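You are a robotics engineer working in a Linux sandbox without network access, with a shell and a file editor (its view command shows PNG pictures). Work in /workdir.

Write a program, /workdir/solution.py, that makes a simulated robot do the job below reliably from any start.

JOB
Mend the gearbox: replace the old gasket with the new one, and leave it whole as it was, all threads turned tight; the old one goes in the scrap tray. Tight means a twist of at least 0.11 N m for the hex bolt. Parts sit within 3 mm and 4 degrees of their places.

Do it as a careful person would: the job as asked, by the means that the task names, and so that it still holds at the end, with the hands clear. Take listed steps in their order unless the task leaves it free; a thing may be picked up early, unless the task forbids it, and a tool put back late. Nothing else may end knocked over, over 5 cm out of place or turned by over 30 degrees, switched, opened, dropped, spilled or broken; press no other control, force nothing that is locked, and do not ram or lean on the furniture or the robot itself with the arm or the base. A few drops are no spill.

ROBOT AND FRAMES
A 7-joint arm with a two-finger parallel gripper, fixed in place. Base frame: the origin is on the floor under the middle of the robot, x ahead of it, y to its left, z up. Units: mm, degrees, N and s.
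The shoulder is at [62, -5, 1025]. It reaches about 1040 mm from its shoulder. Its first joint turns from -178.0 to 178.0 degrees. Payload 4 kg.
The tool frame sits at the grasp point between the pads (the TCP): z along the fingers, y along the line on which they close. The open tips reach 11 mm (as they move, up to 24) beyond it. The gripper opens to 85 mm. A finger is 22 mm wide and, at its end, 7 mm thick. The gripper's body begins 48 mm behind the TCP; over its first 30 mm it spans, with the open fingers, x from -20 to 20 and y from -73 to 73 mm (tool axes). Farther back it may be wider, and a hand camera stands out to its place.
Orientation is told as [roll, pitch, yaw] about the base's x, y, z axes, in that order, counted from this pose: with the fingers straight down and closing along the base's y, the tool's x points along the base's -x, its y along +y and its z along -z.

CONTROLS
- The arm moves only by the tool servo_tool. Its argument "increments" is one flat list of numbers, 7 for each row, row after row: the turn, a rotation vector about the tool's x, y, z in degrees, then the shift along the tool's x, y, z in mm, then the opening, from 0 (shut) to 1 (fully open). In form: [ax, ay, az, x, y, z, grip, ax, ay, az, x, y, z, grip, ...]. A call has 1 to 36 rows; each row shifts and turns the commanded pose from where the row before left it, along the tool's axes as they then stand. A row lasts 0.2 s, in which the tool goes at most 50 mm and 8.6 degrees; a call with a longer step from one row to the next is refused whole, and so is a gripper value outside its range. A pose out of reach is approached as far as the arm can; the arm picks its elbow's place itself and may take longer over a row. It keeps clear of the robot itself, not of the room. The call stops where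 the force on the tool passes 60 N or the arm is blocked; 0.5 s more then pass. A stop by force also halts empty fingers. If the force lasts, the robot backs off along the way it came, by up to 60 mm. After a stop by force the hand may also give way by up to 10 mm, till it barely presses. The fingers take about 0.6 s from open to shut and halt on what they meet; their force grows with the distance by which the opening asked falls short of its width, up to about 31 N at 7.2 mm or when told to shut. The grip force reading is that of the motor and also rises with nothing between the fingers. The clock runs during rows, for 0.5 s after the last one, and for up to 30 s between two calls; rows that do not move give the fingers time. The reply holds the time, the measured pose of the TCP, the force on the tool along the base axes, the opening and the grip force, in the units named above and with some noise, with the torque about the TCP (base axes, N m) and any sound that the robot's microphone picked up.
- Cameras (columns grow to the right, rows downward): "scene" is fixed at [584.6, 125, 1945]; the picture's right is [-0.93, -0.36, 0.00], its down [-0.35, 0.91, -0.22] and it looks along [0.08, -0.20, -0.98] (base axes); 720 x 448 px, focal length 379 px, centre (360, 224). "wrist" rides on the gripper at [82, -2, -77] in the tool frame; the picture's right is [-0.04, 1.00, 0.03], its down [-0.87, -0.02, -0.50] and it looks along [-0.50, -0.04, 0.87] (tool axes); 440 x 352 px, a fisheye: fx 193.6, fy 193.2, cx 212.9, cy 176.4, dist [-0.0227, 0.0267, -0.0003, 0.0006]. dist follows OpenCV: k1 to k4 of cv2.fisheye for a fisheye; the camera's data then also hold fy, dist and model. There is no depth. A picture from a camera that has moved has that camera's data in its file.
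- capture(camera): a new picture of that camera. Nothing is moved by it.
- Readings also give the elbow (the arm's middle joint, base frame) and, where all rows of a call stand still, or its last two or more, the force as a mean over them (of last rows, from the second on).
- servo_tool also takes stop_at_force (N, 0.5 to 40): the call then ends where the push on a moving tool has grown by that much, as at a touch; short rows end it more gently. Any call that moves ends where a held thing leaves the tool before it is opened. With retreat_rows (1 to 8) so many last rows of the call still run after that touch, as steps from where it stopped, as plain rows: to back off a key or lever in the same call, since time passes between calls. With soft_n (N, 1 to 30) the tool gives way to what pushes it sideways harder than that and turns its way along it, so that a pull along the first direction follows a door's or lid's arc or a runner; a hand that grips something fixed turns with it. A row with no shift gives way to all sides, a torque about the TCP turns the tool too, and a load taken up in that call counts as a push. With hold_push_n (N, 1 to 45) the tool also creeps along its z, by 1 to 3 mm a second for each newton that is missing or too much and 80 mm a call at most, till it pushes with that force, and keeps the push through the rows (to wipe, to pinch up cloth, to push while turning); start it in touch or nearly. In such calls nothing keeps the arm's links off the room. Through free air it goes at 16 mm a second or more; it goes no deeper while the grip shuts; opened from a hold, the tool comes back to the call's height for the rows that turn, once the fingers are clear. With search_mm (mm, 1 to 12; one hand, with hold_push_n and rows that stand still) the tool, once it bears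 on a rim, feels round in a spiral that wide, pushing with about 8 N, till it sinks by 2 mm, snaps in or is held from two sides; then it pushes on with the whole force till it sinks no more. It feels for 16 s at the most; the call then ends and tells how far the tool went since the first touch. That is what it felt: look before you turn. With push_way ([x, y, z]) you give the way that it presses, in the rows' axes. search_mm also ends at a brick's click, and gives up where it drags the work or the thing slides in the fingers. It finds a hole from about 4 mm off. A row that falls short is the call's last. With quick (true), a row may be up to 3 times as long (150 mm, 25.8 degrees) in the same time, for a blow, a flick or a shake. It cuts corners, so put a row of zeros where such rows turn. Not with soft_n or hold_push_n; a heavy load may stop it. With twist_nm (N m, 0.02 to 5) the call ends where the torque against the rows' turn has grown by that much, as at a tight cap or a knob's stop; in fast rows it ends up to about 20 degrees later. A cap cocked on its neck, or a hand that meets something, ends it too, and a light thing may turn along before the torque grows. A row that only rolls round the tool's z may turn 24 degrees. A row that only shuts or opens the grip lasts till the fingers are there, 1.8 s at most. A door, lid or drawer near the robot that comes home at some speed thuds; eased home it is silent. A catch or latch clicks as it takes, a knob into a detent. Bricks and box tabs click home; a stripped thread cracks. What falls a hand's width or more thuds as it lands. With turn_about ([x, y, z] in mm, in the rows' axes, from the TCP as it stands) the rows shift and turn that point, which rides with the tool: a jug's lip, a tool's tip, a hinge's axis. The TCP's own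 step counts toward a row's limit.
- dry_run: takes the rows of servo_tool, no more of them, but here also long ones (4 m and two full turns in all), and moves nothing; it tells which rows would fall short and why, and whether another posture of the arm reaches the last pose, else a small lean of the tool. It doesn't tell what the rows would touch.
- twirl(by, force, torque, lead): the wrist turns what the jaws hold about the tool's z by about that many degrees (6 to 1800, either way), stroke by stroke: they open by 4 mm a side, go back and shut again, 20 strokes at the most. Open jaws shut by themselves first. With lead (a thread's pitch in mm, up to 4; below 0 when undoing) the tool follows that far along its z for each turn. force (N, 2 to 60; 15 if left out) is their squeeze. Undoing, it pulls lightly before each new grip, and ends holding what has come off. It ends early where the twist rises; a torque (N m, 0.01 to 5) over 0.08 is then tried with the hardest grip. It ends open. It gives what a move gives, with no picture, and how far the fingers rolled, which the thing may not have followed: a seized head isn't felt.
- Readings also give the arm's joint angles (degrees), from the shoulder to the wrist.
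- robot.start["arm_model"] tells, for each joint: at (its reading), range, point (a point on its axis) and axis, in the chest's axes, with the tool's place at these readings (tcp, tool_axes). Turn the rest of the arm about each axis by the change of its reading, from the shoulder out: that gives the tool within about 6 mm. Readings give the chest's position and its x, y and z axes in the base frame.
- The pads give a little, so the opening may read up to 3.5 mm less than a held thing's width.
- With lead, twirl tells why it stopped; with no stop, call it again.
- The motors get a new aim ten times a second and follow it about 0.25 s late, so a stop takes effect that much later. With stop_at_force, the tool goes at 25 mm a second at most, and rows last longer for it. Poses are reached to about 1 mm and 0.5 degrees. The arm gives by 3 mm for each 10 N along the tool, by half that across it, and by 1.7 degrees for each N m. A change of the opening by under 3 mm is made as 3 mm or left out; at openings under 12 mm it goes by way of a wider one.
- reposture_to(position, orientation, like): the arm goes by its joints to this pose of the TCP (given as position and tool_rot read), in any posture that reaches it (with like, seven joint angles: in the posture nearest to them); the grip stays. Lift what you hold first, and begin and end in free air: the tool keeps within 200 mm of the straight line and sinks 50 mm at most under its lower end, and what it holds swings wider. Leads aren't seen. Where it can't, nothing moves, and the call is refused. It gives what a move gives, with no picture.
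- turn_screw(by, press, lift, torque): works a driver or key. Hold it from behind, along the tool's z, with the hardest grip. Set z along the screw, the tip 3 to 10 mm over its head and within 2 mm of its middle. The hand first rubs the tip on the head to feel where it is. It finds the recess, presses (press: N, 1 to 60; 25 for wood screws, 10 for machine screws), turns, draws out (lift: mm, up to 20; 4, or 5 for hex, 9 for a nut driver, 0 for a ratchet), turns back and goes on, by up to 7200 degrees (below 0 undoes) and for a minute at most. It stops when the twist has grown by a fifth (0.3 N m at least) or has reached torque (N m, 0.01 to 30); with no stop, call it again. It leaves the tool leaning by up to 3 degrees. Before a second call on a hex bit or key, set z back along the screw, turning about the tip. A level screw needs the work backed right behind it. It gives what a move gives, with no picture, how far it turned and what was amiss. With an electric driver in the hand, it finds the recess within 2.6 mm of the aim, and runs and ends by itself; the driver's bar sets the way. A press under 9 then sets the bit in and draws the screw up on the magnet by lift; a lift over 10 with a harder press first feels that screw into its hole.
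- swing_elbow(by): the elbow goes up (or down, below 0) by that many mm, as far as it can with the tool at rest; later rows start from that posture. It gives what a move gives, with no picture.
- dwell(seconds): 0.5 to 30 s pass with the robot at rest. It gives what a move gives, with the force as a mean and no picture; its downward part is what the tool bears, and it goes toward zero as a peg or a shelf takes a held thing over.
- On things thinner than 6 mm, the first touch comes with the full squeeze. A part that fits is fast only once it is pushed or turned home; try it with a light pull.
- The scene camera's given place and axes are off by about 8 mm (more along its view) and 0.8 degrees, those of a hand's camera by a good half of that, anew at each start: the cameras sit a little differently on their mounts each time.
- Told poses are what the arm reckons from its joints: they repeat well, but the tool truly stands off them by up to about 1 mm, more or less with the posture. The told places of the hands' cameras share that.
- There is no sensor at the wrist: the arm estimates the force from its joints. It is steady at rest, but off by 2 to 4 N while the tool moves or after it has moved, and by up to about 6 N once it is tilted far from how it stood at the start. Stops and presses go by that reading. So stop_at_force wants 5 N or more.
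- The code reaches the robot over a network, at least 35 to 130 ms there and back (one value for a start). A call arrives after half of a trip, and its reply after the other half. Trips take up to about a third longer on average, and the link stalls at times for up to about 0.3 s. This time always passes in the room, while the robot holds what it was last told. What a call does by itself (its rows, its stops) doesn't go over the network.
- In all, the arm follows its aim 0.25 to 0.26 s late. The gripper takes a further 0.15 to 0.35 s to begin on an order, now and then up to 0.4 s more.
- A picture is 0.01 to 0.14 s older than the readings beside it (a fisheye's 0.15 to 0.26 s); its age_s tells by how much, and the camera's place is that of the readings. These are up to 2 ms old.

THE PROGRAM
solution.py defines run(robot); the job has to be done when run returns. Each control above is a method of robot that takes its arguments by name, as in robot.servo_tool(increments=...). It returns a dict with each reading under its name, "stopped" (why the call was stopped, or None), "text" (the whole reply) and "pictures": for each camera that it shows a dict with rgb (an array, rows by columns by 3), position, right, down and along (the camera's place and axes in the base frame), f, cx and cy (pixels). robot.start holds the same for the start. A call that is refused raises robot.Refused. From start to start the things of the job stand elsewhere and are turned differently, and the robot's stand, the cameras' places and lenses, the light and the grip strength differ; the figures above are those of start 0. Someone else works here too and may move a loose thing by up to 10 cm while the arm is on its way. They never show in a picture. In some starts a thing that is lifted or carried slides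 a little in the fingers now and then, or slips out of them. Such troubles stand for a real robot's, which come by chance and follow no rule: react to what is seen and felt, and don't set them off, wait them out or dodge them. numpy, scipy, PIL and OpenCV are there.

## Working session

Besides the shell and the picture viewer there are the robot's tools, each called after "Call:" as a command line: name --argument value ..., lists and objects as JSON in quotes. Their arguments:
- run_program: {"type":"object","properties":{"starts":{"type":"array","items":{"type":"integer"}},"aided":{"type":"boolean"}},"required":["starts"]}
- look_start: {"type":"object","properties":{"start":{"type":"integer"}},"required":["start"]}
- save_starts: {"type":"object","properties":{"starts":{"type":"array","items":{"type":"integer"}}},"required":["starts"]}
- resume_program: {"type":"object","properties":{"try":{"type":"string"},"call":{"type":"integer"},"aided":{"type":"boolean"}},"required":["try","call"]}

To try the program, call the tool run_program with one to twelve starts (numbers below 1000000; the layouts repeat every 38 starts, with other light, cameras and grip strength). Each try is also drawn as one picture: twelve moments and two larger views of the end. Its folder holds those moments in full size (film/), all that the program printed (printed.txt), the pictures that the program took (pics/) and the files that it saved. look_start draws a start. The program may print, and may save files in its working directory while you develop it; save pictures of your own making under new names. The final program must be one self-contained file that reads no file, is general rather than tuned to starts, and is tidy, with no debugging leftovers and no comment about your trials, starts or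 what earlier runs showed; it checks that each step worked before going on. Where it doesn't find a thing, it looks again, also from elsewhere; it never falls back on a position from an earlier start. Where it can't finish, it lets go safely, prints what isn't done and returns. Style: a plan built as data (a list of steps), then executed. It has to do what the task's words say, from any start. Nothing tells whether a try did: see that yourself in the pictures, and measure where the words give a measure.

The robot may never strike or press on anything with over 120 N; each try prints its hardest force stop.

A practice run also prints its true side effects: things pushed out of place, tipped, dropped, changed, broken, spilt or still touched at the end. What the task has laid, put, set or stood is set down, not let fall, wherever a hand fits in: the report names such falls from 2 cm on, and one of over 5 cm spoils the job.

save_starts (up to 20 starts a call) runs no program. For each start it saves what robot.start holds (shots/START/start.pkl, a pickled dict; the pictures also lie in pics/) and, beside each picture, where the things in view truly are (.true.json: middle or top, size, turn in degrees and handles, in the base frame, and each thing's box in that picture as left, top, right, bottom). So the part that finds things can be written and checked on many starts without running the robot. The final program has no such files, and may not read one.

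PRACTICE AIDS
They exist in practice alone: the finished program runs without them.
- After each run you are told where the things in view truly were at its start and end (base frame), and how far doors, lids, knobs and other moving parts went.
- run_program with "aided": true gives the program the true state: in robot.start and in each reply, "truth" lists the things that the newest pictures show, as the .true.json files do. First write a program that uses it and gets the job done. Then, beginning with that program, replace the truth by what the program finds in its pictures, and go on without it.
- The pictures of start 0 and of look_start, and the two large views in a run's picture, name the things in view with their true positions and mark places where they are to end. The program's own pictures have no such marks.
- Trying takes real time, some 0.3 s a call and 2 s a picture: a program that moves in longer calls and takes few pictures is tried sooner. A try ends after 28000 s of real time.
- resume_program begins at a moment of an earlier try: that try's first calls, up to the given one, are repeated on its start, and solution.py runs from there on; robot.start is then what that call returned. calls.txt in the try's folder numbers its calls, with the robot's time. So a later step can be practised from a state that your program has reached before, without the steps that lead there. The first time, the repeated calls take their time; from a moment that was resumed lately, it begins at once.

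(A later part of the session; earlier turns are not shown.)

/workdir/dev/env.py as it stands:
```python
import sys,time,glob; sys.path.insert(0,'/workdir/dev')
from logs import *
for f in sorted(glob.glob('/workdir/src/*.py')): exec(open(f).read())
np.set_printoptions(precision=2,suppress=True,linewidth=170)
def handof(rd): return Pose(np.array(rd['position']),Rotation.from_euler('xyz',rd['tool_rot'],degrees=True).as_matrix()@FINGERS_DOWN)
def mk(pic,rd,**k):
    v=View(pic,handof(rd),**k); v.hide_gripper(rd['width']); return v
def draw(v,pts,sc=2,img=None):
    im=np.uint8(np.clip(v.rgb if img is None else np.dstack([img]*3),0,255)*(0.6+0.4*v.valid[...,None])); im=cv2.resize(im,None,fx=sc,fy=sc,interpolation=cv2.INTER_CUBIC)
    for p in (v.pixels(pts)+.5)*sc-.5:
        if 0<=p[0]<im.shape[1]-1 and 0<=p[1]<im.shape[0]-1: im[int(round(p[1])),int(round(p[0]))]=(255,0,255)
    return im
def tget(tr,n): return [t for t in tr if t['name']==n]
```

Call:
run_program --starts '[64,65,66,67,69,70,72,73,74,114,115,116]' --aided true

```text
start 64: the program ran to its end; ended at 1186 s after 300 calls; force stops 0; side effects: none; picture: runs/046_start64/film.png
truly, at the start (base frame, mm): new gasket middle [665.0, 257.0, 809.0], turned 85.0 degrees; side cover middle [620.0, -60.0, 871.0], turned -88.0 degrees; hex bolt middle [572.0, 5.0, 863.0], turned -88.0 degrees; old gasket middle [608.0, -60.0, 849.0], turned -88.0 degrees; scrap top [613.0, -299.0, 797.0], turned -88.0 degrees; bolt block middle [595.0, 125.0, 807.0], turned -94.0 degrees
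truly, at the end (base frame, mm): new gasket middle [608.0, -60.0, 849.0], turned -88.0 degrees; side cover middle [620.0, -60.0, 871.0], turned -88.0 degrees; hex bolt middle [659.0, 7.0, 863.0], turned 144.0 degrees; hex bolt middle [572.0, 5.0, 863.0], turned -45.0 degrees; hex bolt middle [657.0, -114.0, 863.0], turned 160.0 degrees; hex bolt middle [580.0, -116.0, 863.0], turned -111.0 degrees; old gasket middle [611.0, -299.0, 798.0], turned -88.0 degrees; scrap top [613.0, -299.0, 797.0], turned -88.0 degrees; bolt block middle [595.0, 125.0, 807.0], turned -94.0 degrees
truly, parts that move: choke lever turns from 0 (shut) to 45 (open) degrees: -0 at the start, -0 to -0 on the way, -0 at the end; fuel tap turns from 0 (shut) to 60 (open) degrees: 0.1 at the start, 0.1 to 0.1 on the way, 0.1 at the end; throttle lever turns from 0 (shut) to 30 (open) degrees: 0 at the start, 0 to 0 on the way, 0 at the end; ignition switch turns from 0 (shut) to 90 (open) degrees: 0 at the start, 0 to 0 on the way, 0 at the end
The gearbox is mended.

start 65: the program ran to its end; ended at 1009 s after 299 calls; force stops 0; side effects: none; picture: runs/046_start65/film.png
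truly, at the start (base frame, mm): new gasket middle [634.0, 254.0, 807.0], turned 123.0 degrees; side cover middle [581.0, -48.0, 867.0], turned -88.0 degrees; hex bolt middle [618.0, 18.0, 859.0], turned -88.0 degrees; hex bolt middle [533.0, 15.0, 859.0], turned -88.0 degrees; hex bolt middle [617.0, -101.0, 861.0], turned -83.0 degrees; hex bolt middle [543.0, -103.0, 861.0], turned -120.0 degrees; old gasket middle [569.0, -48.0, 846.0], turned -88.0 degrees; scrap top [609.0, -270.0, 795.0], turned -85.0 degrees; bolt block middle [584.0, 100.0, 807.0], turned -76.0 degrees; gasket rest middle [635.0, 251.0, 799.0], turned -76.0 degrees
truly, at the end (base frame, mm): new gasket middle [569.0, -48.0, 846.0], turned -88.0 degrees; side cover middle [581.0, -48.0, 867.0], turned -88.0 degrees; hex bolt middle [618.0, 18.0, 860.0], turned 104.0 degrees; hex bolt middle [533.0, 15.0, 860.0], turned 109.0 degrees; hex bolt middle [617.0, -101.0, 860.0], turned 161.0 degrees; hex bolt middle [543.0, -103.0, 860.0], turned 56.0 degrees; old gasket middle [610.0, -269.0, 796.0], turned -87.0 degrees; scrap top [609.0, -270.0, 795.0], turned -85.0 degrees; bolt block middle [584.0, 100.0, 807.0], turned -76.0 degrees; scrap tray middle [609.0, -270.0, 806.0], turned -85.0 degrees; gasket rest middle [635.0, 251.0, 799.0], turned -76.0 degrees
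truly, parts that move: choke lever turns from 0 (shut) to 45 (open) degrees: -0 at the start, -0 to -0 on the way, -0 at the end; fuel tap turns from 0 (shut) to 60 (open) degrees: 0.1 at the start, 0.1 to 0.1 on the way, 0.1 at the end; throttle lever turns from 0 (shut) to 30 (open) degrees: 0 at the start, 0 to 0 on the way, 0 at the end; ignition switch turns from 0 (shut) to 90 (open) degrees: 0 at the start, 0 to 0 on the way, 0 at the end
The gearbox is mended.

start 66: the program ran to its end; ended at 1399 s after 364 calls; force stops 0; side effects: none; picture: runs/046_start66/film.png
truly, at the start (base frame, mm): new gasket middle [681.0, 289.0, 821.0], turned -136.0 degrees; side cover middle [587.0, -48.0, 879.0], turned -95.0 degrees; hex bolt middle [631.0, 13.0, 871.0], turned -95.0 degrees; hex bolt middle [547.0, 20.0, 872.0], turned 170.0 degrees; hex bolt middle [616.0, -104.0, 872.0], turned -121.0 degrees; hex bolt middle [542.0, -98.0, 873.0], turned 99.0 degrees; old gasket middle [575.0, -47.0, 858.0], turned -95.0 degrees; scrap top [648.0, -266.0, 807.0], turned -95.0 degrees; bolt block middle [630.0, 151.0, 818.0], turned -122.0 degrees; scrap tray middle [648.0, -266.0, 818.0], turned -95.0 degrees
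truly, at the end (base frame, mm): new gasket middle [575.0, -47.0, 858.0], turned -95.0 degrees; side cover middle [587.0, -48.0, 879.0], turned -95.0 degrees; hex bolt middle [631.0, 13.0, 871.0], turned 116.0 degrees; hex bolt middle [547.0, 20.0, 871.0], turned 12.0 degrees; hex bolt middle [616.0, -104.0, 871.0], turned 110.0 degrees; hex bolt middle [542.0, -98.0, 871.0], turned -64.0 degrees; old gasket middle [649.0, -266.0, 808.0], turned -95.0 degrees; scrap top [649.0, -266.0, 808.0], turned -95.0 degrees; bolt block middle [630.0, 151.0, 818.0], turned -122.0 degrees; scrap tray middle [649.0, -266.0, 818.0], turned -95.0 degrees
truly, parts that move: choke lever turns from 0 (shut) to 45 (open) degrees: -0 at the start, -0 to -0 on the way, -0 at the end; fuel tap turns from 0 (shut) to 60 (open) degrees: 0.1 at the start, 0.1 to 0.1 on the way, 0.1 at the end; throttle lever turns from 0 (shut) to 30 (open) degrees: 0 at the start, 0 to 0 on the way, 0 at the end; starter lever turns from 0 (shut) to 90 (open) degrees: -0 at the start, -0 to -0 on the way, -0 at the end; ignition switch turns from 0 (shut) to 90 (open) degrees: 0 at the start, 0 to 0 on the way, 0 at the end
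Trouble with the step 'put the old gasket in the scrap tray': the old gasket slipped out of the fingers
The gearbox is mended.

start 67: the program ran to its end; ended at 1158 s after 318 calls; force stops 0; side effects: none; picture: runs/046_start67/film.png
truly, at the start (base frame, mm): new gasket middle [591.0, 383.0, 819.0], turned 127.0 degrees; side cover middle [541.0, 78.0, 877.0], turned -86.0 degrees; hex bolt middle [575.0, 145.0, 870.0], turned 117.0 degrees; hex bolt middle [491.0, 139.0, 871.0], turned 166.0 degrees; hex bolt middle [578.0, 27.0, 871.0], turned 53.0 degrees; hex bolt middle [504.0, 22.0, 871.0], turned 165.0 degrees; old gasket middle [529.0, 77.0, 856.0], turned -86.0 degrees; scrap top [577.0, -149.0, 806.0], turned -77.0 degrees; scrap tray middle [577.0, -149.0, 816.0], turned -77.0 degrees
truly, at the end (base frame, mm): new gasket middle [529.0, 77.0, 856.0], turned -86.0 degrees; side cover middle [541.0, 78.0, 877.0], turned -86.0 degrees; hex bolt middle [575.0, 145.0, 869.0], turned -88.0 degrees; hex bolt middle [491.0, 139.0, 869.0], turned 0.0 degrees; hex bolt middle [578.0, 27.0, 869.0], turned -33.0 degrees; hex bolt middle [504.0, 22.0, 869.0], turned -20.0 degrees; old gasket middle [578.0, -148.0, 806.0], turned -77.0 degrees; scrap top [577.0, -149.0, 806.0], turned -77.0 degrees; scrap tray middle [577.0, -149.0, 816.0], turned -77.0 degrees; bolt block middle [583.0, 233.0, 818.0], turned -64.0 degrees
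truly, parts that move: throttle lever turns from 0 (shut) to 30 (open) degrees: 0 at the start, 0 to 0 on the way, 0 at the end; choke lever turns from 0 (shut) to 45 (open) degrees: -0 at the start, -0 to -0 on the way, -0 at the end; fuel tap turns from 0 (shut) to 60 (open) degrees: 0.1 at the start, 0.1 to 0.1 on the way, 0.1 at the end; ignition switch turns from 0 (shut) to 90 (open) degrees: 0 at the start, 0 to 0 on the way, 0 at the end
The gearbox is mended.

start 69: the program ran to its end; ended at 1157 s after 314 calls; force stops 0; side effects: none; picture: runs/046_start69/film.png
truly, at the start (base frame, mm): new gasket middle [656.0, 276.0, 820.0], turned 102.0 degrees; side cover middle [606.0, -8.0, 877.0], turned -93.0 degrees; hex bolt middle [648.0, 53.0, 870.0], turned 100.0 degrees; hex bolt middle [565.0, 58.0, 870.0], turned 41.0 degrees; hex bolt middle [636.0, -63.0, 870.0], turned -93.0 degrees; hex bolt middle [563.0, -59.0, 870.0], turned 143.0 degrees; old gasket middle [594.0, -7.0, 857.0], turned -93.0 degrees; scrap top [632.0, -227.0, 806.0], turned -91.0 degrees
truly, at the end (base frame, mm): new gasket middle [594.0, -8.0, 857.0], turned -93.0 degrees; side cover middle [606.0, -8.0, 877.0], turned -94.0 degrees; hex bolt middle [648.0, 53.0, 870.0], turned -96.0 degrees; hex bolt middle [565.0, 58.0, 870.0], turned 170.0 degrees; hex bolt middle [636.0, -63.0, 870.0], turned 36.0 degrees; hex bolt middle [563.0, -59.0, 870.0], turned -86.0 degrees; old gasket middle [637.0, -227.0, 807.0], turned -91.0 degrees; scrap top [632.0, -227.0, 806.0], turned -91.0 degrees; bolt block middle [620.0, 132.0, 819.0], turned -108.0 degrees; scrap tray middle [632.0, -227.0, 817.0], turned -91.0 degrees
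truly, parts that move: choke lever turns from 0 (shut) to 45 (open) degrees: -0 at the start, -0 to -0 on the way, -0 at the end; fuel tap turns from 0 (shut) to 60 (open) degrees: 0.1 at the start, 0.1 to 0.1 on the way, 0.1 at the end; throttle lever turns from 0 (shut) to 30 (open) degrees: 0 at the start, 0 to 0 on the way, 0 at the end
The gearbox is mended.

start 70: the program ran to its end; ended at 1194 s after 321 calls; force stops 0; side effects: none; picture: runs/046_start70/film.png
truly, at the start (base frame, mm): new gasket middle [564.0, 355.0, 809.0], turned -96.0 degrees; side cover middle [555.0, 54.0, 864.0], turned -89.0 degrees; hex bolt middle [591.0, 117.0, 857.0], turned -89.0 degrees; hex bolt middle [509.0, 115.0, 857.0], turned -89.0 degrees; hex bolt middle [589.0, 2.0, 857.0], turned -89.0 degrees; hex bolt middle [516.0, 1.0, 859.0], turned 176.0 degrees; old gasket middle [543.0, 54.0, 844.0], turned -89.0 degrees; scrap top [619.0, -177.0, 795.0], turned -98.0 degrees; scrap tray middle [619.0, -177.0, 807.0], turned -98.0 degrees
truly, at the end (base frame, mm): new gasket middle [543.0, 53.0, 844.0], turned -89.0 degrees; side cover middle [555.0, 54.0, 864.0], turned -89.0 degrees; hex bolt middle [591.0, 117.0, 857.0], turned -174.0 degrees; hex bolt middle [509.0, 115.0, 857.0], turned -12.0 degrees; hex bolt middle [589.0, 2.0, 857.0], turned -13.0 degrees; hex bolt middle [516.0, 1.0, 857.0], turned 138.0 degrees; old gasket middle [621.0, -175.0, 796.0], turned -99.0 degrees; scrap top [619.0, -177.0, 795.0], turned -98.0 degrees; bolt block middle [562.0, 194.0, 809.0], turned -125.0 degrees; scrap tray middle [619.0, -177.0, 807.0], turned -98.0 degrees
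truly, parts that move: throttle lever turns from 0 (shut) to 30 (open) degrees: 0 at the start, 0 to 0 on the way, 0 at the end; choke lever turns from 0 (shut) to 45 (open) degrees: -0 at the start, -0 to -0 on the way, -0 at the end; fuel tap turns from 0 (shut) to 60 (open) degrees: 0.1 at the start, 0.1 to 0.1 on the way, 0.1 at the end
Trouble with the step 'take the cover off': the cover slipped out of the fingers
The gearbox is mended.

start 72: the program ran to its end; ended at 1090 s after 317 calls; force stops 0; side effects: none; picture: runs/046_start72/film.png
truly, at the start (base frame, mm): new gasket middle [585.0, 251.0, 819.0], turned -81.0 degrees; side cover middle [598.0, -74.0, 877.0], turned -92.0 degrees; hex bolt middle [637.0, -12.0, 871.0], turned 104.0 degrees; hex bolt middle [555.0, -10.0, 871.0], turned 109.0 degrees; hex bolt middle [629.0, -127.0, 870.0], turned 85.0 degrees; hex bolt middle [557.0, -125.0, 871.0], turned -43.0 degrees; old gasket middle [586.0, -73.0, 857.0], turned -92.0 degrees; scrap top [620.0, -321.0, 808.0], turned -88.0 degrees; gasket rest middle [589.0, 253.0, 811.0], turned -97.0 degrees; bolt block middle [582.0, 74.0, 820.0], turned -75.0 degrees
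truly, at the end (base frame, mm): new gasket middle [586.0, -73.0, 857.0], turned -92.0 degrees; side cover middle [598.0, -74.0, 877.0], turned -92.0 degrees; hex bolt middle [637.0, -12.0, 870.0], turned 139.0 degrees; hex bolt middle [555.0, -10.0, 870.0], turned 135.0 degrees; hex bolt middle [629.0, -127.0, 870.0], turned 122.0 degrees; hex bolt middle [557.0, -125.0, 870.0], turned 1.0 degrees; old gasket middle [620.0, -320.0, 809.0], turned -88.0 degrees; scrap top [620.0, -321.0, 808.0], turned -88.0 degrees; bolt block middle [582.0, 74.0, 820.0], turned -75.0 degrees; gasket rest middle [589.0, 253.0, 811.0], turned -97.0 degrees
truly, parts that move: choke lever turns from 0 (shut) to 45 (open) degrees: -0 at the start, -0 to -0 on the way, -0 at the end; fuel tap turns from 0 (shut) to 60 (open) degrees: 0.1 at the start, 0.1 to 0.1 on the way, 0.1 at the end; throttle lever turns from 0 (shut) to 30 (open) degrees: 0 at the start, 0 to 0 on the way, 0 at the end; ignition switch turns from 0 (shut) to 90 (open) degrees: 0 at the start, 0 to 0 on the way, 0 at the end
The gearbox is mended.

start 73: the program ran to its end; ended at 1033 s after 298 calls; force stops 0; side effects: none; picture: runs/046_start73/film.png
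truly, at the start (base frame, mm): new gasket middle [596.0, 244.0, 809.0], turned 118.0 degrees; side cover middle [535.0, -90.0, 870.0], turned -93.0 degrees; hex bolt middle [578.0, -27.0, 863.0], turned -145.0 degrees; hex bolt middle [491.0, -22.0, 863.0], turned 133.0 degrees; hex bolt middle [566.0, -148.0, 862.0], turned -93.0 degrees; hex bolt middle [490.0, -143.0, 863.0], turned 154.0 degrees; old gasket middle [522.0, -90.0, 848.0], turned -93.0 degrees; scrap top [582.0, -327.0, 797.0], turned -74.0 degrees
truly, at the end (base frame, mm): new gasket middle [522.0, -90.0, 848.0], turned -93.0 degrees; side cover middle [535.0, -90.0, 870.0], turned -93.0 degrees; hex bolt middle [578.0, -27.0, 862.0], turned -126.0 degrees; hex bolt middle [491.0, -22.0, 862.0], turned 173.0 degrees; hex bolt middle [566.0, -148.0, 862.0], turned -89.0 degrees; hex bolt middle [490.0, -143.0, 862.0], turned 159.0 degrees; old gasket middle [579.0, -328.0, 797.0], turned -73.0 degrees; scrap top [582.0, -327.0, 797.0], turned -74.0 degrees; bolt block middle [579.0, 80.0, 807.0], turned -93.0 degrees; gasket rest middle [605.0, 242.0, 800.0], turned -84.0 degrees
truly, parts that move: throttle lever turns from 0 (shut) to 30 (open) degrees: 0 at the start, 0 to 0 on the way, 0 at the end; choke lever turns from 0 (shut) to 45 (open) degrees: -0 at the start, -0 to -0 on the way, -0 at the end; fuel tap turns from 0 (shut) to 60 (open) degrees: 0.1 at the start, 0.1 to 0.1 on the way, 0.1 at the end; ignition switch turns from 0 (shut) to 90 (open) degrees: 0 at the start, 0 to 0 on the way, 0 at the end
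The gearbox is mended.

start 74: the program ran to its end; ended at 1365 s after 332 calls; force stops 0; side effects: none; picture: runs/046_start74/film.png
truly, at the start (base frame, mm): new gasket middle [688.0, 206.0, 811.0], turned -120.0 degrees; side cover middle [644.0, -110.0, 870.0], turned -90.0 degrees; hex bolt middle [683.0, -45.0, 862.0], turned -90.0 degrees; hex bolt middle [598.0, -45.0, 864.0], turned 116.0 degrees; hex bolt middle [678.0, -165.0, 864.0], turned 28.0 degrees; hex bolt middle [603.0, -165.0, 863.0], turned -144.0 degrees; old gasket middle [632.0, -110.0, 849.0], turned -90.0 degrees; scrap top [648.0, -337.0, 797.0], turned -91.0 degrees; bolt block middle [674.0, 73.0, 808.0], turned -110.0 degrees
truly, at the end (base frame, mm): new gasket middle [632.0, -110.0, 849.0], turned -90.0 degrees; side cover middle [644.0, -110.0, 870.0], turned -90.0 degrees; hex bolt middle [683.0, -45.0, 862.0], turned -67.0 degrees; hex bolt middle [598.0, -45.0, 862.0], turned -104.0 degrees; hex bolt middle [678.0, -165.0, 862.0], turned 124.0 degrees; hex bolt middle [603.0, -165.0, 862.0], turned -21.0 degrees; old gasket middle [649.0, -336.0, 798.0], turned -91.0 degrees; scrap top [648.0, -337.0, 797.0], turned -91.0 degrees; bolt block middle [674.0, 73.0, 808.0], turned -110.0 degrees; gasket rest middle [690.0, 209.0, 802.0], turned -107.0 degrees
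truly, parts that move: choke lever turns from 0 (shut) to 45 (open) degrees: -0 at the start, -0 to -0 on the way, -0 at the end; fuel tap turns from 0 (shut) to 60 (open) degrees: 0.1 at the start, 0.1 to 0.1 on the way, 0.1 at the end; throttle lever turns from 0 (shut) to 30 (open) degrees: 0 at the start, 0 to 0 on the way, 0 at the end; ignition switch turns from 0 (shut) to 90 (open) degrees: 0 at the start, 0 to 0 on the way, 0 at the end
The gearbox is mended.

start 114: the program ran to its end; ended at 1413 s after 540 calls; force stops 0; side effects: none; picture: runs/046_start114/film.png
truly, at the start (base frame, mm): new gasket middle [578.0, 279.0, 813.0], turned 80.0 degrees; side cover middle [635.0, -43.0, 871.0], turned -85.0 degrees; hex bolt middle [668.0, 24.0, 864.0], turned -63.0 degrees; hex bolt middle [585.0, 17.0, 864.0], turned 89.0 degrees; hex bolt middle [673.0, -93.0, 863.0], turned -85.0 degrees; hex bolt middle [599.0, -99.0, 864.0], turned 83.0 degrees; old gasket middle [623.0, -44.0, 850.0], turned -85.0 degrees; scrap top [643.0, -245.0, 800.0], turned -85.0 degrees; scrap tray middle [643.0, -245.0, 811.0], turned -85.0 degrees; bolt block middle [608.0, 93.0, 816.0], turned 109.0 degrees
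truly, at the end (base frame, mm): new gasket middle [578.0, 279.0, 813.0], turned 80.0 degrees; side cover middle [770.0, 195.0, 816.0], turned 15.0 degrees; hex bolt middle [698.0, 215.0, 817.0], turned 13.0 degrees; hex bolt middle [721.0, 136.0, 817.0], turned -163.0 degrees; hex bolt middle [813.0, 242.0, 817.0], turned 3.0 degrees; hex bolt middle [832.0, 172.0, 817.0], turned -180.0 degrees; old gasket middle [665.0, -238.0, 801.0], turned -88.0 degrees; scrap top [662.0, -246.0, 800.0], turned -86.0 degrees; bolt block middle [608.0, 93.0, 816.0], turned 109.0 degrees; gasket rest middle [574.0, 281.0, 804.0], turned -94.0 degrees; scrap tray middle [662.0, -246.0, 811.0], turned -86.0 degrees
truly, parts that move: choke lever turns from 0 (shut) to 45 (open) degrees: -0 at the start, -0 to -0 on the way, -0 at the end; fuel tap turns from 0 (shut) to 60 (open) degrees: 0.1 at the start, 0.1 to 0.1 on the way, 0.1 at the end; throttle lever turns from 0 (shut) to 30 (open) degrees: 0 at the start, 0 to 0 on the way, 0 at the end
Trouble with the step 'put the old gasket in the scrap tray': the old gasket could not be gripped
Trouble with the step 'put the old gasket in the scrap tray': the old gasket could not be gripped
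Trouble with the step 'put the old gasket in the scrap tray': the old gasket could not be gripped
Trouble with the step 'put the old gasket in the scrap tray': the old gasket could not be gripped
Trouble with the step 'put the old gasket in the scrap tray': the old gasket could not be gripped
Not done: put the old gasket in the scrap tray; lay the new gasket on the housing; put the cover back; screw bolt 1 in; screw bolt 2 in; screw bolt 3 in; screw bolt 4 in; tighten bolt 1; tighten bolt 2; tighten bolt 3; tighten bolt 4; inspect the work

start 115: the program ran to its end; ended at 1314 s after 328 calls; force stops 0; side effects: none; picture: runs/046_start115/film.png
truly, at the start (base frame, mm): new gasket middle [599.0, 170.0, 817.0], turned 36.0 degrees; side cover middle [545.0, -154.0, 874.0], turned -93.0 degrees; hex bolt middle [587.0, -94.0, 869.0], turned -132.0 degrees; hex bolt middle [504.0, -89.0, 868.0], turned -59.0 degrees; hex bolt middle [576.0, -209.0, 868.0], turned 84.0 degrees; hex bolt middle [503.0, -205.0, 867.0], turned -178.0 degrees; old gasket middle [534.0, -154.0, 854.0], turned -93.0 degrees; scrap top [561.0, -397.0, 804.0], turned -104.0 degrees; bolt block middle [509.0, 22.0, 816.0], turned -138.0 degrees; gasket rest middle [581.0, 178.0, 808.0], turned -131.0 degrees
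truly, at the end (base frame, mm): new gasket middle [534.0, -154.0, 854.0], turned -93.0 degrees; side cover middle [546.0, -154.0, 874.0], turned -93.0 degrees; hex bolt middle [587.0, -94.0, 867.0], turned 8.0 degrees; hex bolt middle [504.0, -89.0, 867.0], turned 140.0 degrees; hex bolt middle [576.0, -209.0, 867.0], turned -132.0 degrees; hex bolt middle [503.0, -205.0, 867.0], turned -18.0 degrees; old gasket middle [562.0, -397.0, 805.0], turned -104.0 degrees; scrap top [561.0, -397.0, 804.0], turned -104.0 degrees; bolt block middle [509.0, 22.0, 816.0], turned -138.0 degrees; gasket rest middle [581.0, 178.0, 808.0], turned -131.0 degrees
truly, parts that move: throttle lever turns from 0 (shut) to 30 (open) degrees: 0 at the start, 0 to 0 on the way, 0 at the end; choke lever turns from 0 (shut) to 45 (open) degrees: -0 at the start, -0 to -0 on the way, -0 at the end; fuel tap turns from 0 (shut) to 60 (open) degrees: 0.1 at the start, 0.1 to 0.1 on the way, 0.1 at the end; ignition switch turns from 0 (shut) to 90 (open) degrees: 0 at the start, 0 to 0 on the way, 0 at the end
The gearbox is mended.

start 116: the program ran to its end; ended at 980 s after 322 calls; force stops 0; side effects: none; picture: runs/046_start116/film.png
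truly, at the start (base frame, mm): new gasket middle [745.0, 339.0, 815.0], turned 71.0 degrees; side cover middle [693.0, -19.0, 875.0], turned -93.0 degrees; hex bolt middle [651.0, 48.0, 869.0], turned 159.0 degrees; hex bolt middle [724.0, -75.0, 867.0], turned -93.0 degrees; old gasket middle [681.0, -18.0, 854.0], turned -93.0 degrees; scrap top [708.0, -275.0, 803.0], turned -103.0 degrees
truly, at the end (base frame, mm): new gasket middle [681.0, -18.0, 854.0], turned -93.0 degrees; side cover middle [693.0, -19.0, 875.0], turned -93.0 degrees; hex bolt middle [856.0, 35.0, 806.0], turned 16.0 degrees; hex bolt middle [651.0, 48.0, 874.0], turned 162.0 degrees; hex bolt middle [724.0, -75.0, 874.0], turned -93.0 degrees; hex bolt middle [650.0, -71.0, 874.0], turned 151.0 degrees; old gasket middle [708.0, -275.0, 804.0], turned -103.0 degrees; scrap top [708.0, -275.0, 803.0], turned -103.0 degrees
truly, parts that move: fuel tap turns from 0 (shut) to 60 (open) degrees: 0.1 at the start, 0.1 to 0.1 on the way, 0.1 at the end; choke lever turns from 0 (shut) to 45 (open) degrees: -0 at the start, -0 to -0 on the way, -0 at the end; throttle lever turns from 0 (shut) to 30 (open) degrees: 0 at the start, 0 to 0 on the way, 0 at the end; ignition switch turns from 0 (shut) to 90 (open) degrees: 0 at the start, 0 to 0 on the way, 0 at the end; belt pulley turns from 0 (shut) to 360 (open) degrees: -0 at the start, -0 to -0 on the way, -0 at the end
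Trouble with the step 'take the cover off': the scrap tray is no longer where it was
Trouble with the step 'take the cover off': the cover slipped out of the fingers
Trouble with the step 'put the old gasket in the scrap tray': the old gasket could not be gripped
Trouble with the step 'screw bolt 1 in': in turning bolt 1: the fingers found no head
Trouble with the step 'screw bolt 1 in': in turning bolt 1: the fingers found no head
Trouble with the step 'screw bolt 1 in': in turning bolt 1: the fingers found no head
Trouble with the step 'screw bolt 1 in': in turning bolt 1: the fingers found no head
Trouble with the step 'screw bolt 1 in': in turning bolt 1: the fingers found no head
Not done: screw bolt 1 in; screw bolt 2 in; screw bolt 3 in; screw bolt 4 in; tighten bolt 1; tighten bolt 2; tighten bolt 3; tighten bolt 4; inspect the work
```

```bash
cd /workdir; python3 dev/trace.py 046_start114 'take the cover|put the old' | cut -c1-150 | grep -v "sh 0.[0-4]" | head -75
```

```text
## 8 take the cover off @ 116
117 servo 461.1 [636.8, -271.4, 993.2] [ -2  -8 108] F [0 0 1] w 85.1   
118 cap ('hex b', [600, -99, 870], 79, 0) ('hex b', [673, -93, 870], -99, 0)
119 servo 465.9 [665.4, -230.5, 994.2] [   3   -7 -153] F [-1  0  0] w 85.1   
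120 cap ('hex b', [673, -93, 870], -99, 0) ('hex b', [600, -99, 870], 79, 0)
     tray_sighted 1.0
121 servo 469.1 [764.8, -58.9, 1000.7] [  0   8 176] F [-1  1  1] w 85.1   
122 cap ('hex b', [673, -93, 870], -99, 0) ('hex b', [668, 23, 870], -88, 0)
123 servo 473.9 [631.4, -38.3, 930.7] [ 0  5 95] F [0 0 2] w 68.0   
124 cap ('side ', [635, -42, 871], -85, 0) ('old g', [623, -44, 850], -85, 0)
    fit the cover v1 f3 sh 0.65 moved 1.1 tilt 0.0 err [-0.3 -0.9 -0.8] -0.1 ttilt 0
125 servo 475.2 [631.7, -36.9, 917.3] [ 0  5 95] F [ 0 -1  4] w 68.0   
126 servo 478.4 [631.4, -37.4, 898.6] [ 0  5 95] F [1 0 2] w 68.0   
     lower -0.5
127 servo 480.4 [631.3, -37.5, 898.4] [ 0  5 95] F [1 0 2] w 40.0   
128 servo 482.6 [631.0, -37.3, 930.9] [ 0  5 95] F [ 0  0 -4] w 40.0   
129 servo 484.1 [631.0, -37.8, 960.6] [ 0  5 95] F [ 0  1 -3] w 40.0   
130 cap ('side ', [635, -43, 933], -85, 1) ('old g', [623, -44, 912], -85, 1)
    fit the cover v1 f6 sh 0.94 moved 1.8 tilt 1.6 err [-0.6 -0.1  0.2] -0.2 ttilt 1
     tab_shows 0.6
131 servo 487.3 [640.3, -241.1, 960.5] [-11   5  94] F [ 0  1 -2] w 40.0   
132 cap ('side ', [649, -245, 934], -85, 11) ('old g', [641, -246, 911], -85, 11)
    fit the cover v1 f6 sh 0.83 moved 3.6 tilt 11.0 err [-0.5 -1.6 -0.1] -0.8 ttilt 11
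133 servo 489.1 [639.6, -241.8, 905.1] [-12   2  95] F [ 1  1 -2] w 40.0   
134 cap ('side ', [649, -244, 879], -85, 13) ('old g', [642, -244, 856], -85, 13)
    fit the cover v1 f6 sh 0.80 moved 1.9 tilt 10.7 err [-1.2 -1.7 -0.6] -0.2 ttilt 13
     tray_is_below 1.0
135 servo 491.9 [639.4, -241.5, 869.1] [-14   1  94] F [ 0  0 -1] w 40.0   
136 servo 496.2 [641.0, -241.7, 853.7] [-13   2  95] F [-1  4 17] w 40.3   
137 servo 502.5 [640.6, -242.3, 905.7] [-14   2  95] F [ 0  1 -4] w 40.3   
138 servo 504.1 [640.1, -242.0, 960.7] [-14   2  94] F [-2  0 -3] w 40.3   
139 cap ('side ', [649, -245, 935], -86, 9) ('hex b', [614, -300, 921], 79, 9)
    fit the cover v1 f6 sh 0.84 moved 5.9 tilt 7.7 err [-0.6 -1.2 -0. ] -1.1 ttilt 9
     tab_shows -0.3
140 servo 509.0 [765.5, 186.7, 960.8] [  -6    9 -164] F [ 0 -1 -3] w 40.3   
141 cap ('side ', [771, 195, 936], 15, 7) ('hex b', [834, 170, 933], -180, 7)
    fit the cover v1 f6 sh 0.84 moved 2.5 tilt 7.3 err [ 0.4 -2.4 -1. ] 0.0 ttilt 7
142 servo 511.2 [766.6, 187.7, 864.2] [  -6    3 -164] F [ 0  0 -3] w 40.3   
143 cap ('side ', [770, 195, 838], 15, 2) ('hex b', [832, 169, 831], -180, 2)
    fit the cover v1 f6 sh 0.91 moved 0.6 tilt 1.7 err [ 0.5 -2.4 -0.1] -0.1 ttilt 2
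144 servo 512.5 [767.1, 187.7, 862.4] [  -6    4 -164] F [ 1  0 -3] w 40.3   
145 servo 516.0 [766.4, 188.0, 844.2] [  -6    4 -164] F [0 0 1] w 40.3 stopped in row 14: the force on the tool changed by as much   
     lower 1.7
146 servo 517.2 [766.5, 188.0, 844.6] [  -6    4 -164] F [0 0 2] w 67.5   
147 servo 519.3 [766.7, 187.2, 874.1] [  -6    4 -164] F [0 1 0] w 67.5   
148 cap ('side ', [770, 195, 816], 15, 0) ('hex b', [832, 172, 817], -180, 0)
    fit the cover v1 f3 sh 0.58 moved 1.3 tilt 0.0 err [ 0.5 -1.2  0. ] 1.1 ttilt 0
## 9 put the old gasket in the scrap tray @ 148
149 servo 525.0 [636.3, -276.1, 989.6] [ -2  -8 108] F [0 1 0] w 85.1   
150 cap ('old g', [640, -245, 801], -86, 0) ('hex b', [721, 136, 817], -163, 0)
151 servo 529.7 [665.5, -236.3, 990.8] [   3   -8 -153] F [0 0 2] w 85.1   
152 cap ('old g', [640, -245, 801], -86, 0) ('hex b', [721, 136, 817], -163, 0)
     tray_sighted 1.0
    fit the old gasket v2 f6 sh 0.65 moved 2.0 tilt 0.4 err [ 0.7 -0.7  0.4] -0.2 ttilt 0
     old_gasket_is_scrapped 0.0
153 servo 535.1 [749.1, 152.9, 978.8] [-10  -1 146] F [0 0 1] w 85.1   
154 cap ('hex b', [721, 136, 817], -163, 0) ('side ', [770, 195, 816], 15, 0)
155 servo 539.9 [745.2, 202.4, 981.8] [  12    0 -116] F [0 1 1] w 85.1   
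156 cap ('side ', [770, 195, 816], 15, 0) ('hex b', [698, 215, 817], 13, 6)
    fit the cover v2 f6 sh 0.84 moved 1.4 tilt 0.9 err [ 0.4 -0.6  0.9] 0.6 ttilt 0
157 servo 545.2 [761.7, 170.2, 941.0] [  6   2 -95] F [-1  1  2] w 85.1   
158 cap ('side ', [770, 195, 816], 15, 0) ('hex b', [721, 136, 817], -163, 0)
159 servo 550.6 [744.0, 196.9, 941.2] [ -4   2 125] F [0 0 1] w 85.1   
160 cap ('side ', [770, 195, 816], 15, 0) ('hex b', [698, 215, 817], 13, 6)
    fit the cover v2 f6 sh 0.81 moved 0.9 tilt 0.2 err [ 0.3 -0.5  0.6] 0.7 ttilt 0
161 servo 554.2 [746.5, 177.1, 940.4] [   0    4 -165] F [1 1 1] w 85.1   
162 cap ('side ', [770, 195, 816], 15, 0) ('hex b', [721, 136, 817], -163, 0)
     tab_shows -0.0
163 servo 559.0 [568.1, -34.2, 899.7] [   0    0 -175] F [0 1 1] w 35.5   
164 cap ('hex b', [721, 136, 817], -163, 0) ('old g', [640, -245, 801], -86, 0)
165 servo 562.9 [641.8, -70.0, 979.3] [  0 -10 126] F [0 1 1] w 85.1   
166 cap ('old g', [640, -245, 801], -86, 0) ('hex b', [721, 136, 817], -163, 0)
167 servo 567.7 [660.0, -22.2, 980.1] [   0  -10 -134] F [2 0 1] w 85.1   
168 cap ('hex b', [721, 136, 817], -163, 0) ('old g', [640, -245, 801], -86, 0)
    fit the old gasket v2 f6 sh 0.91 moved 5.2 tilt 0.7 err [-0.5 -0.2  0.2] -0.5 ttilt 0
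```

```bash
cd /workdir && python3 dev/trace.py 046_start116 'take the cover' | cut -c1-150 | grep -v "sh 0.[0-4]" | head -100
```

```text
## 8 take the cover off @ 116
117 servo 475.9 [679.7, -294.4, 998.6] [ -9  -2 108] F [ 1  0 -1] w 85.0   
118 cap ('hex b', [725, -75, 874], -96, 0) ('hex b', [650, -70, 874], 143, 0)
119 servo 480.7 [705.1, -250.5, 1000.9] [   9   -2 -154] F [ 0 -1  0] w 85.0   
120 cap ('hex b', [725, -75, 874], -96, 0) ('hex b', [650, -70, 874], 143, 0)
     tray_sighted 1.0
121 servo 484.3 [801.7, -23.9, 1002.6] [  0  15 179] F [ 0 -1 -1] w 85.0   
122 cap ('hex b', [725, -75, 874], -96, 0) ('hex b', [736, 43, 874], 93, 0)
123 servo 489.7 [691.0, -10.7, 936.4] [ 0 16 87] F [0 1 0] w 68.2   
124 cap ('side ', [693, -19, 875], -93, 0) ('old g', [681, -18, 854], -93, 0)
    fit the cover v1 f3 sh 0.92 moved 0.3 tilt 0.0 err [ 0.2 -0.2 -1. ] -0.2 ttilt 0
125 servo 490.9 [690.7, -10.4, 921.8] [ 0 16 87] F [ 0 -1  1] w 68.2   
126 servo 494.1 [690.7, -10.4, 903.8] [ 0 16 87] F [0 0 0] w 68.2   
     lower -0.1
127 servo 495.8 [690.5, -10.5, 903.6] [ 0 16 87] F [0 0 0] w 41.0   
128 servo 498.3 [691.1, -10.6, 935.7] [ 0 16 87] F [ 0  0 -6] w 41.0   
129 servo 499.7 [690.7, -10.7, 963.2] [ 0 16 87] F [ 2 -1 -4] w 41.0   
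130 cap ('side ', [694, -19, 935], -93, 0) ('old g', [682, -18, 913], -93, 0)
    fit the cover v1 f6 sh 0.96 moved 0.9 tilt 0.4 err [-0.3 -0.9 -1. ] -0.4 ttilt 0
     tab_shows 0.9
131 servo 503.4 [706.6, -265.7, 962.8] [-12  16  74] F [ 0  0 -7] w 41.0   
132 cap ('side ', [713, -276, 936], -103, 12) ('old g', [706, -274, 912], -103, 12)
    fit the cover v1 f6 sh 0.90 moved 2.0 tilt 11.3 err [-0.2 -0.9 -1. ] -0.2 ttilt 12
133 servo 505.2 [706.7, -266.3, 909.9] [-13  14  74] F [ 1  1 -6] w 41.0   
134 cap ('side ', [714, -276, 882], -103, 12) ('old g', [707, -274, 859], -103, 12)
    fit the cover v1 f6 sh 0.91 moved 1.3 tilt 10.9 err [-0.7 -1.  -0.5] -0.6 ttilt 12
     tray_is_below 0.0
     trouble Unfinished('the scrap tray is no longer where it was')
135 servo 510.2 [851.4, -44.1, 963.2] [ -1  20 177] F [ 0  0 -5] w 41.0   
136 servo 518.1 [852.1, -43.6, 908.9] [ -1  18 177] F [ 0  0 -5] w 41.0   
137 servo 525.9 [851.6, -44.0, 855.1] [ -2  15 177] F [ 0 -2 -4] w 41.0   
138 servo 528.1 [852.2, -43.3, 850.6] [ -1  15 177] F [ 0 -2 -2] w 41.0 stopped in row 8: the force on the tool changed by as much a  
     lower 2.3
139 servo 529.4 [852.2, -43.3, 850.5] [ -2  15 177] F [ 1 -2 -1] w 67.9   
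140 servo 531.4 [851.5, -43.6, 880.6] [ -2  15 177] F [ 0  0 -2] w 67.9   
## 8 take the cover off @ 140
141 servo 535.7 [680.7, -295.1, 995.0] [ -8  -2 108] F [ 0  0 -1] w 85.0   
142 cap ('side ', [861, -40, 821], -3, 0) ('old g', [860, -52, 800], -3, 0)
143 servo 540.5 [705.6, -251.7, 996.8] [   9   -2 -154] F [ 0 -1  0] w 85.0   
144 cap ('hex b', [794, -82, 820], -116, 0) ('side ', [861, -40, 821], -3, 0)
     tray_sighted 1.0
145 servo 544.1 [801.8, -23.3, 1003.1] [  0  15 179] F [ 1  0 -2] w 85.0   
146 cap ('hex b', [798, 3, 820], -176, 0) ('side ', [861, -40, 821], -3, 0)
147 servo 547.4 [850.0, -43.4, 881.1] [  0  29 177] F [ 0 -2 -2] w 67.9   
148 cap ('side ', [861, -40, 821], -3, 0) ('old g', [860, -52, 800], -3, 0)
    fit the cover v1 f3 sh 0.84 moved 1.1 tilt 0.0 err [-0.3  0.3 -2.3] 0.1 ttilt 0
149 servo 548.6 [849.2, -43.0, 866.3] [  0  29 177] F [ 1  1 -2] w 67.9   
150 servo 551.6 [849.7, -42.5, 848.7] [  0  29 177] F [ 1 -1 -2] w 67.9   
     lower 0.0
151 servo 553.4 [849.7, -42.7, 848.5] [  0  29 177] F [ 1 -1 -2] w 41.0   
152 servo 555.8 [849.6, -42.2, 880.8] [  0  29 177] F [ 1  1 -8] w 41.0   
153 servo 557.7 [849.7, -42.5, 963.1] [  0  29 177] F [ 0  0 -6] w 41.0   
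154 cap ('side ', [861, -40, 935], -3, 0) ('old g', [860, -52, 914], -3, 0)
    fit the cover v1 f6 sh 0.92 moved 2.2 tilt 1.5 err [ 0.1 -0.2 -1. ] 0.3 ttilt 0
     tab_shows 0.9
155 servo 560.4 [782.3, -147.0, 962.4] [ -5  23 127] F [ 2  0 -1] w 0.0 stopped in row 10: the held thing left the tool; the command  
     trouble Unfinished('the cover slipped out of the fingers')
156 servo 561.7 [782.4, -146.9, 962.8] [ -5  23 127] F [ 2 -1  0] w 25.0   
## 8 take the cover off @ 156
157 servo 565.5 [680.5, -295.3, 993.6] [ -9  -2 108] F [ 1  1 -2] w 85.0   
158 cap ('hex b', [822, -164, 820], -176, 7) ('hex b', [752, -69, 830], -160, 9)
159 servo 570.5 [706.3, -251.7, 995.3] [  10   -2 -154] F [1 0 0] w 85.0   
160 cap ('hex b', [822, -164, 820], -176, 7) ('hex b', [752, -69, 830], -160, 9)
     tray_sighted 1.0
161 servo 574.0 [801.3, -24.0, 1002.2] [  0  15 179] F [-1  1 -2] w 85.0   
162 cap ('hex b', [752, -69, 830], -160, 9) ('side ', [825, -97, 825], -56, 3)
163 servo 577.6 [752.7, -168.4, 983.2] [-11   0 120] F [ 0  0 -2] w 85.0   
164 cap ('hex b', [822, -164, 820], -176, 7) ('hex b', [752, -69, 830], -160, 9)
165 servo 582.4 [766.9, -120.4, 985.0] [  13    1 -142] F [ 0 -2 -2] w 85.0   
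166 cap ('hex b', [752, -69, 830], -160, 9) ('side ', [825, -97, 825], -56, 3)
    fit the cover v2 f6 sh 0.69 moved 6.2 tilt 4.9 err [ 0.3  1.  -2.7] -0.3 ttilt 3
    fit the cover v2 f6 sh 0.50 moved 13.3 tilt 9.6 err [-13.6   7.5  -4.4] -175.8 ttilt 3
    fit the cover v2 f6 sh 0.63 moved 7.9 tilt 4.3 err [0.8 0.7 5. ] -0.2 ttilt 3
167 servo 587.4 [795.9, -105.3, 943.4] [  10    3 -116] F [ 1 -1 -1] w 85.0   
168 cap ('side ', [825, -97, 825], -56, 3) ('hex b', [752, -69, 830], -160, 9)
169 servo 592.8 [793.7, -75.6, 943.1] [ -8   3 103] F [ 0 -1 -1] w 85.0   
170 cap ('hex b', [752, -69, 830], -160, 9) ('side ', [825, -97, 825], -56, 3)
    fit the cover v2 f6 sh 0.63 moved 2.3 tilt 4.0 err [ 0.4  0.6 -0.7] -0.3 ttilt 3
171 servo 596.4 [817.7, -89.8, 886.8] [  2  26 124] F [ 1 -1 -1] w 68.2   
172 cap ('side ', [825, -97, 825], -56, 3) ('old g', [810, -107, 804], -52, 3)
    fit the cover v1 f3 sh 0.77 moved 0.6 tilt 4.0 err [ 0.4  0.4 -0.7] 0.3 ttilt 3
173 servo 597.6 [818.0, -89.9, 872.6] [  2  26 125] F [ 1  0 -1] w 68.2   
174 servo 600.7 [818.1, -90.4, 854.8] [  1  26 125] F [ 0 -1 -2] w 68.2   
     lower -0.2
175 servo 602.6 [818.0, -90.5, 854.7] [  1  26 125] F [ 0  0 -1] w 40.6   
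176 servo 605.2 [818.6, -90.0, 887.8] [  1  26 125] F [ 1  0 -6] w 40.6   
177 servo 607.0 [817.9, -89.9, 962.6] [  1  26 125] F [ 2  0 -5] w 40.6   
178 cap ('side ', [826, -96, 932], -56, 3) ('hex b', [823, -163, 924], -172, 3)
    fit the cover v1 f6 sh 0.98 moved 3.3 tilt 1.5 err [-0.  -0.6 -0.4] 0.3 ttilt 3
     tab_shows -0.1
179 servo 611.0 [926.7, -40.3, 963.1] [  1  33 178] F [ 0 -2 -7] w 40.6   
180 cap ('side ', [941, -38, 935], -2, 6) ('hex b', [993, -80, 933], -119, 6)
    fit the cover v1 f6 sh 0.99 moved 0.4 tilt 5.9 err [ 0.   0.5 -1.1] -0.6 ttilt 6
181 servo 614.0 [926.9, -40.4, 868.2] [  0  29 178] F [ 3 -1 -5] w 40.6   
182 cap ('side ', [939, -38, 839], -2, 2) ('hex b', [991, -80, 833], -119, 2)
    fit the cover v1 f6 sh 0.96 moved 0.3 tilt 1.5 err [-0.1  0.7 -1.1] -0.6 ttilt 2
183 servo 615.3 [926.8, -40.0, 863.8] [  1  29 178] F [ 1 -1 -7] w 40.6   
184 servo 618.8 [926.9, -40.8, 850.0] [  0  30 178] F [ 1 -1 -3] w 40.6 stopped in row 14: the force on the tool changed by as much   
     lower 0.9
185 servo 621.1 [927.1, -40.3, 853.1] [  0  29 178] F [ 1 -1 -4] w 67.9   
```

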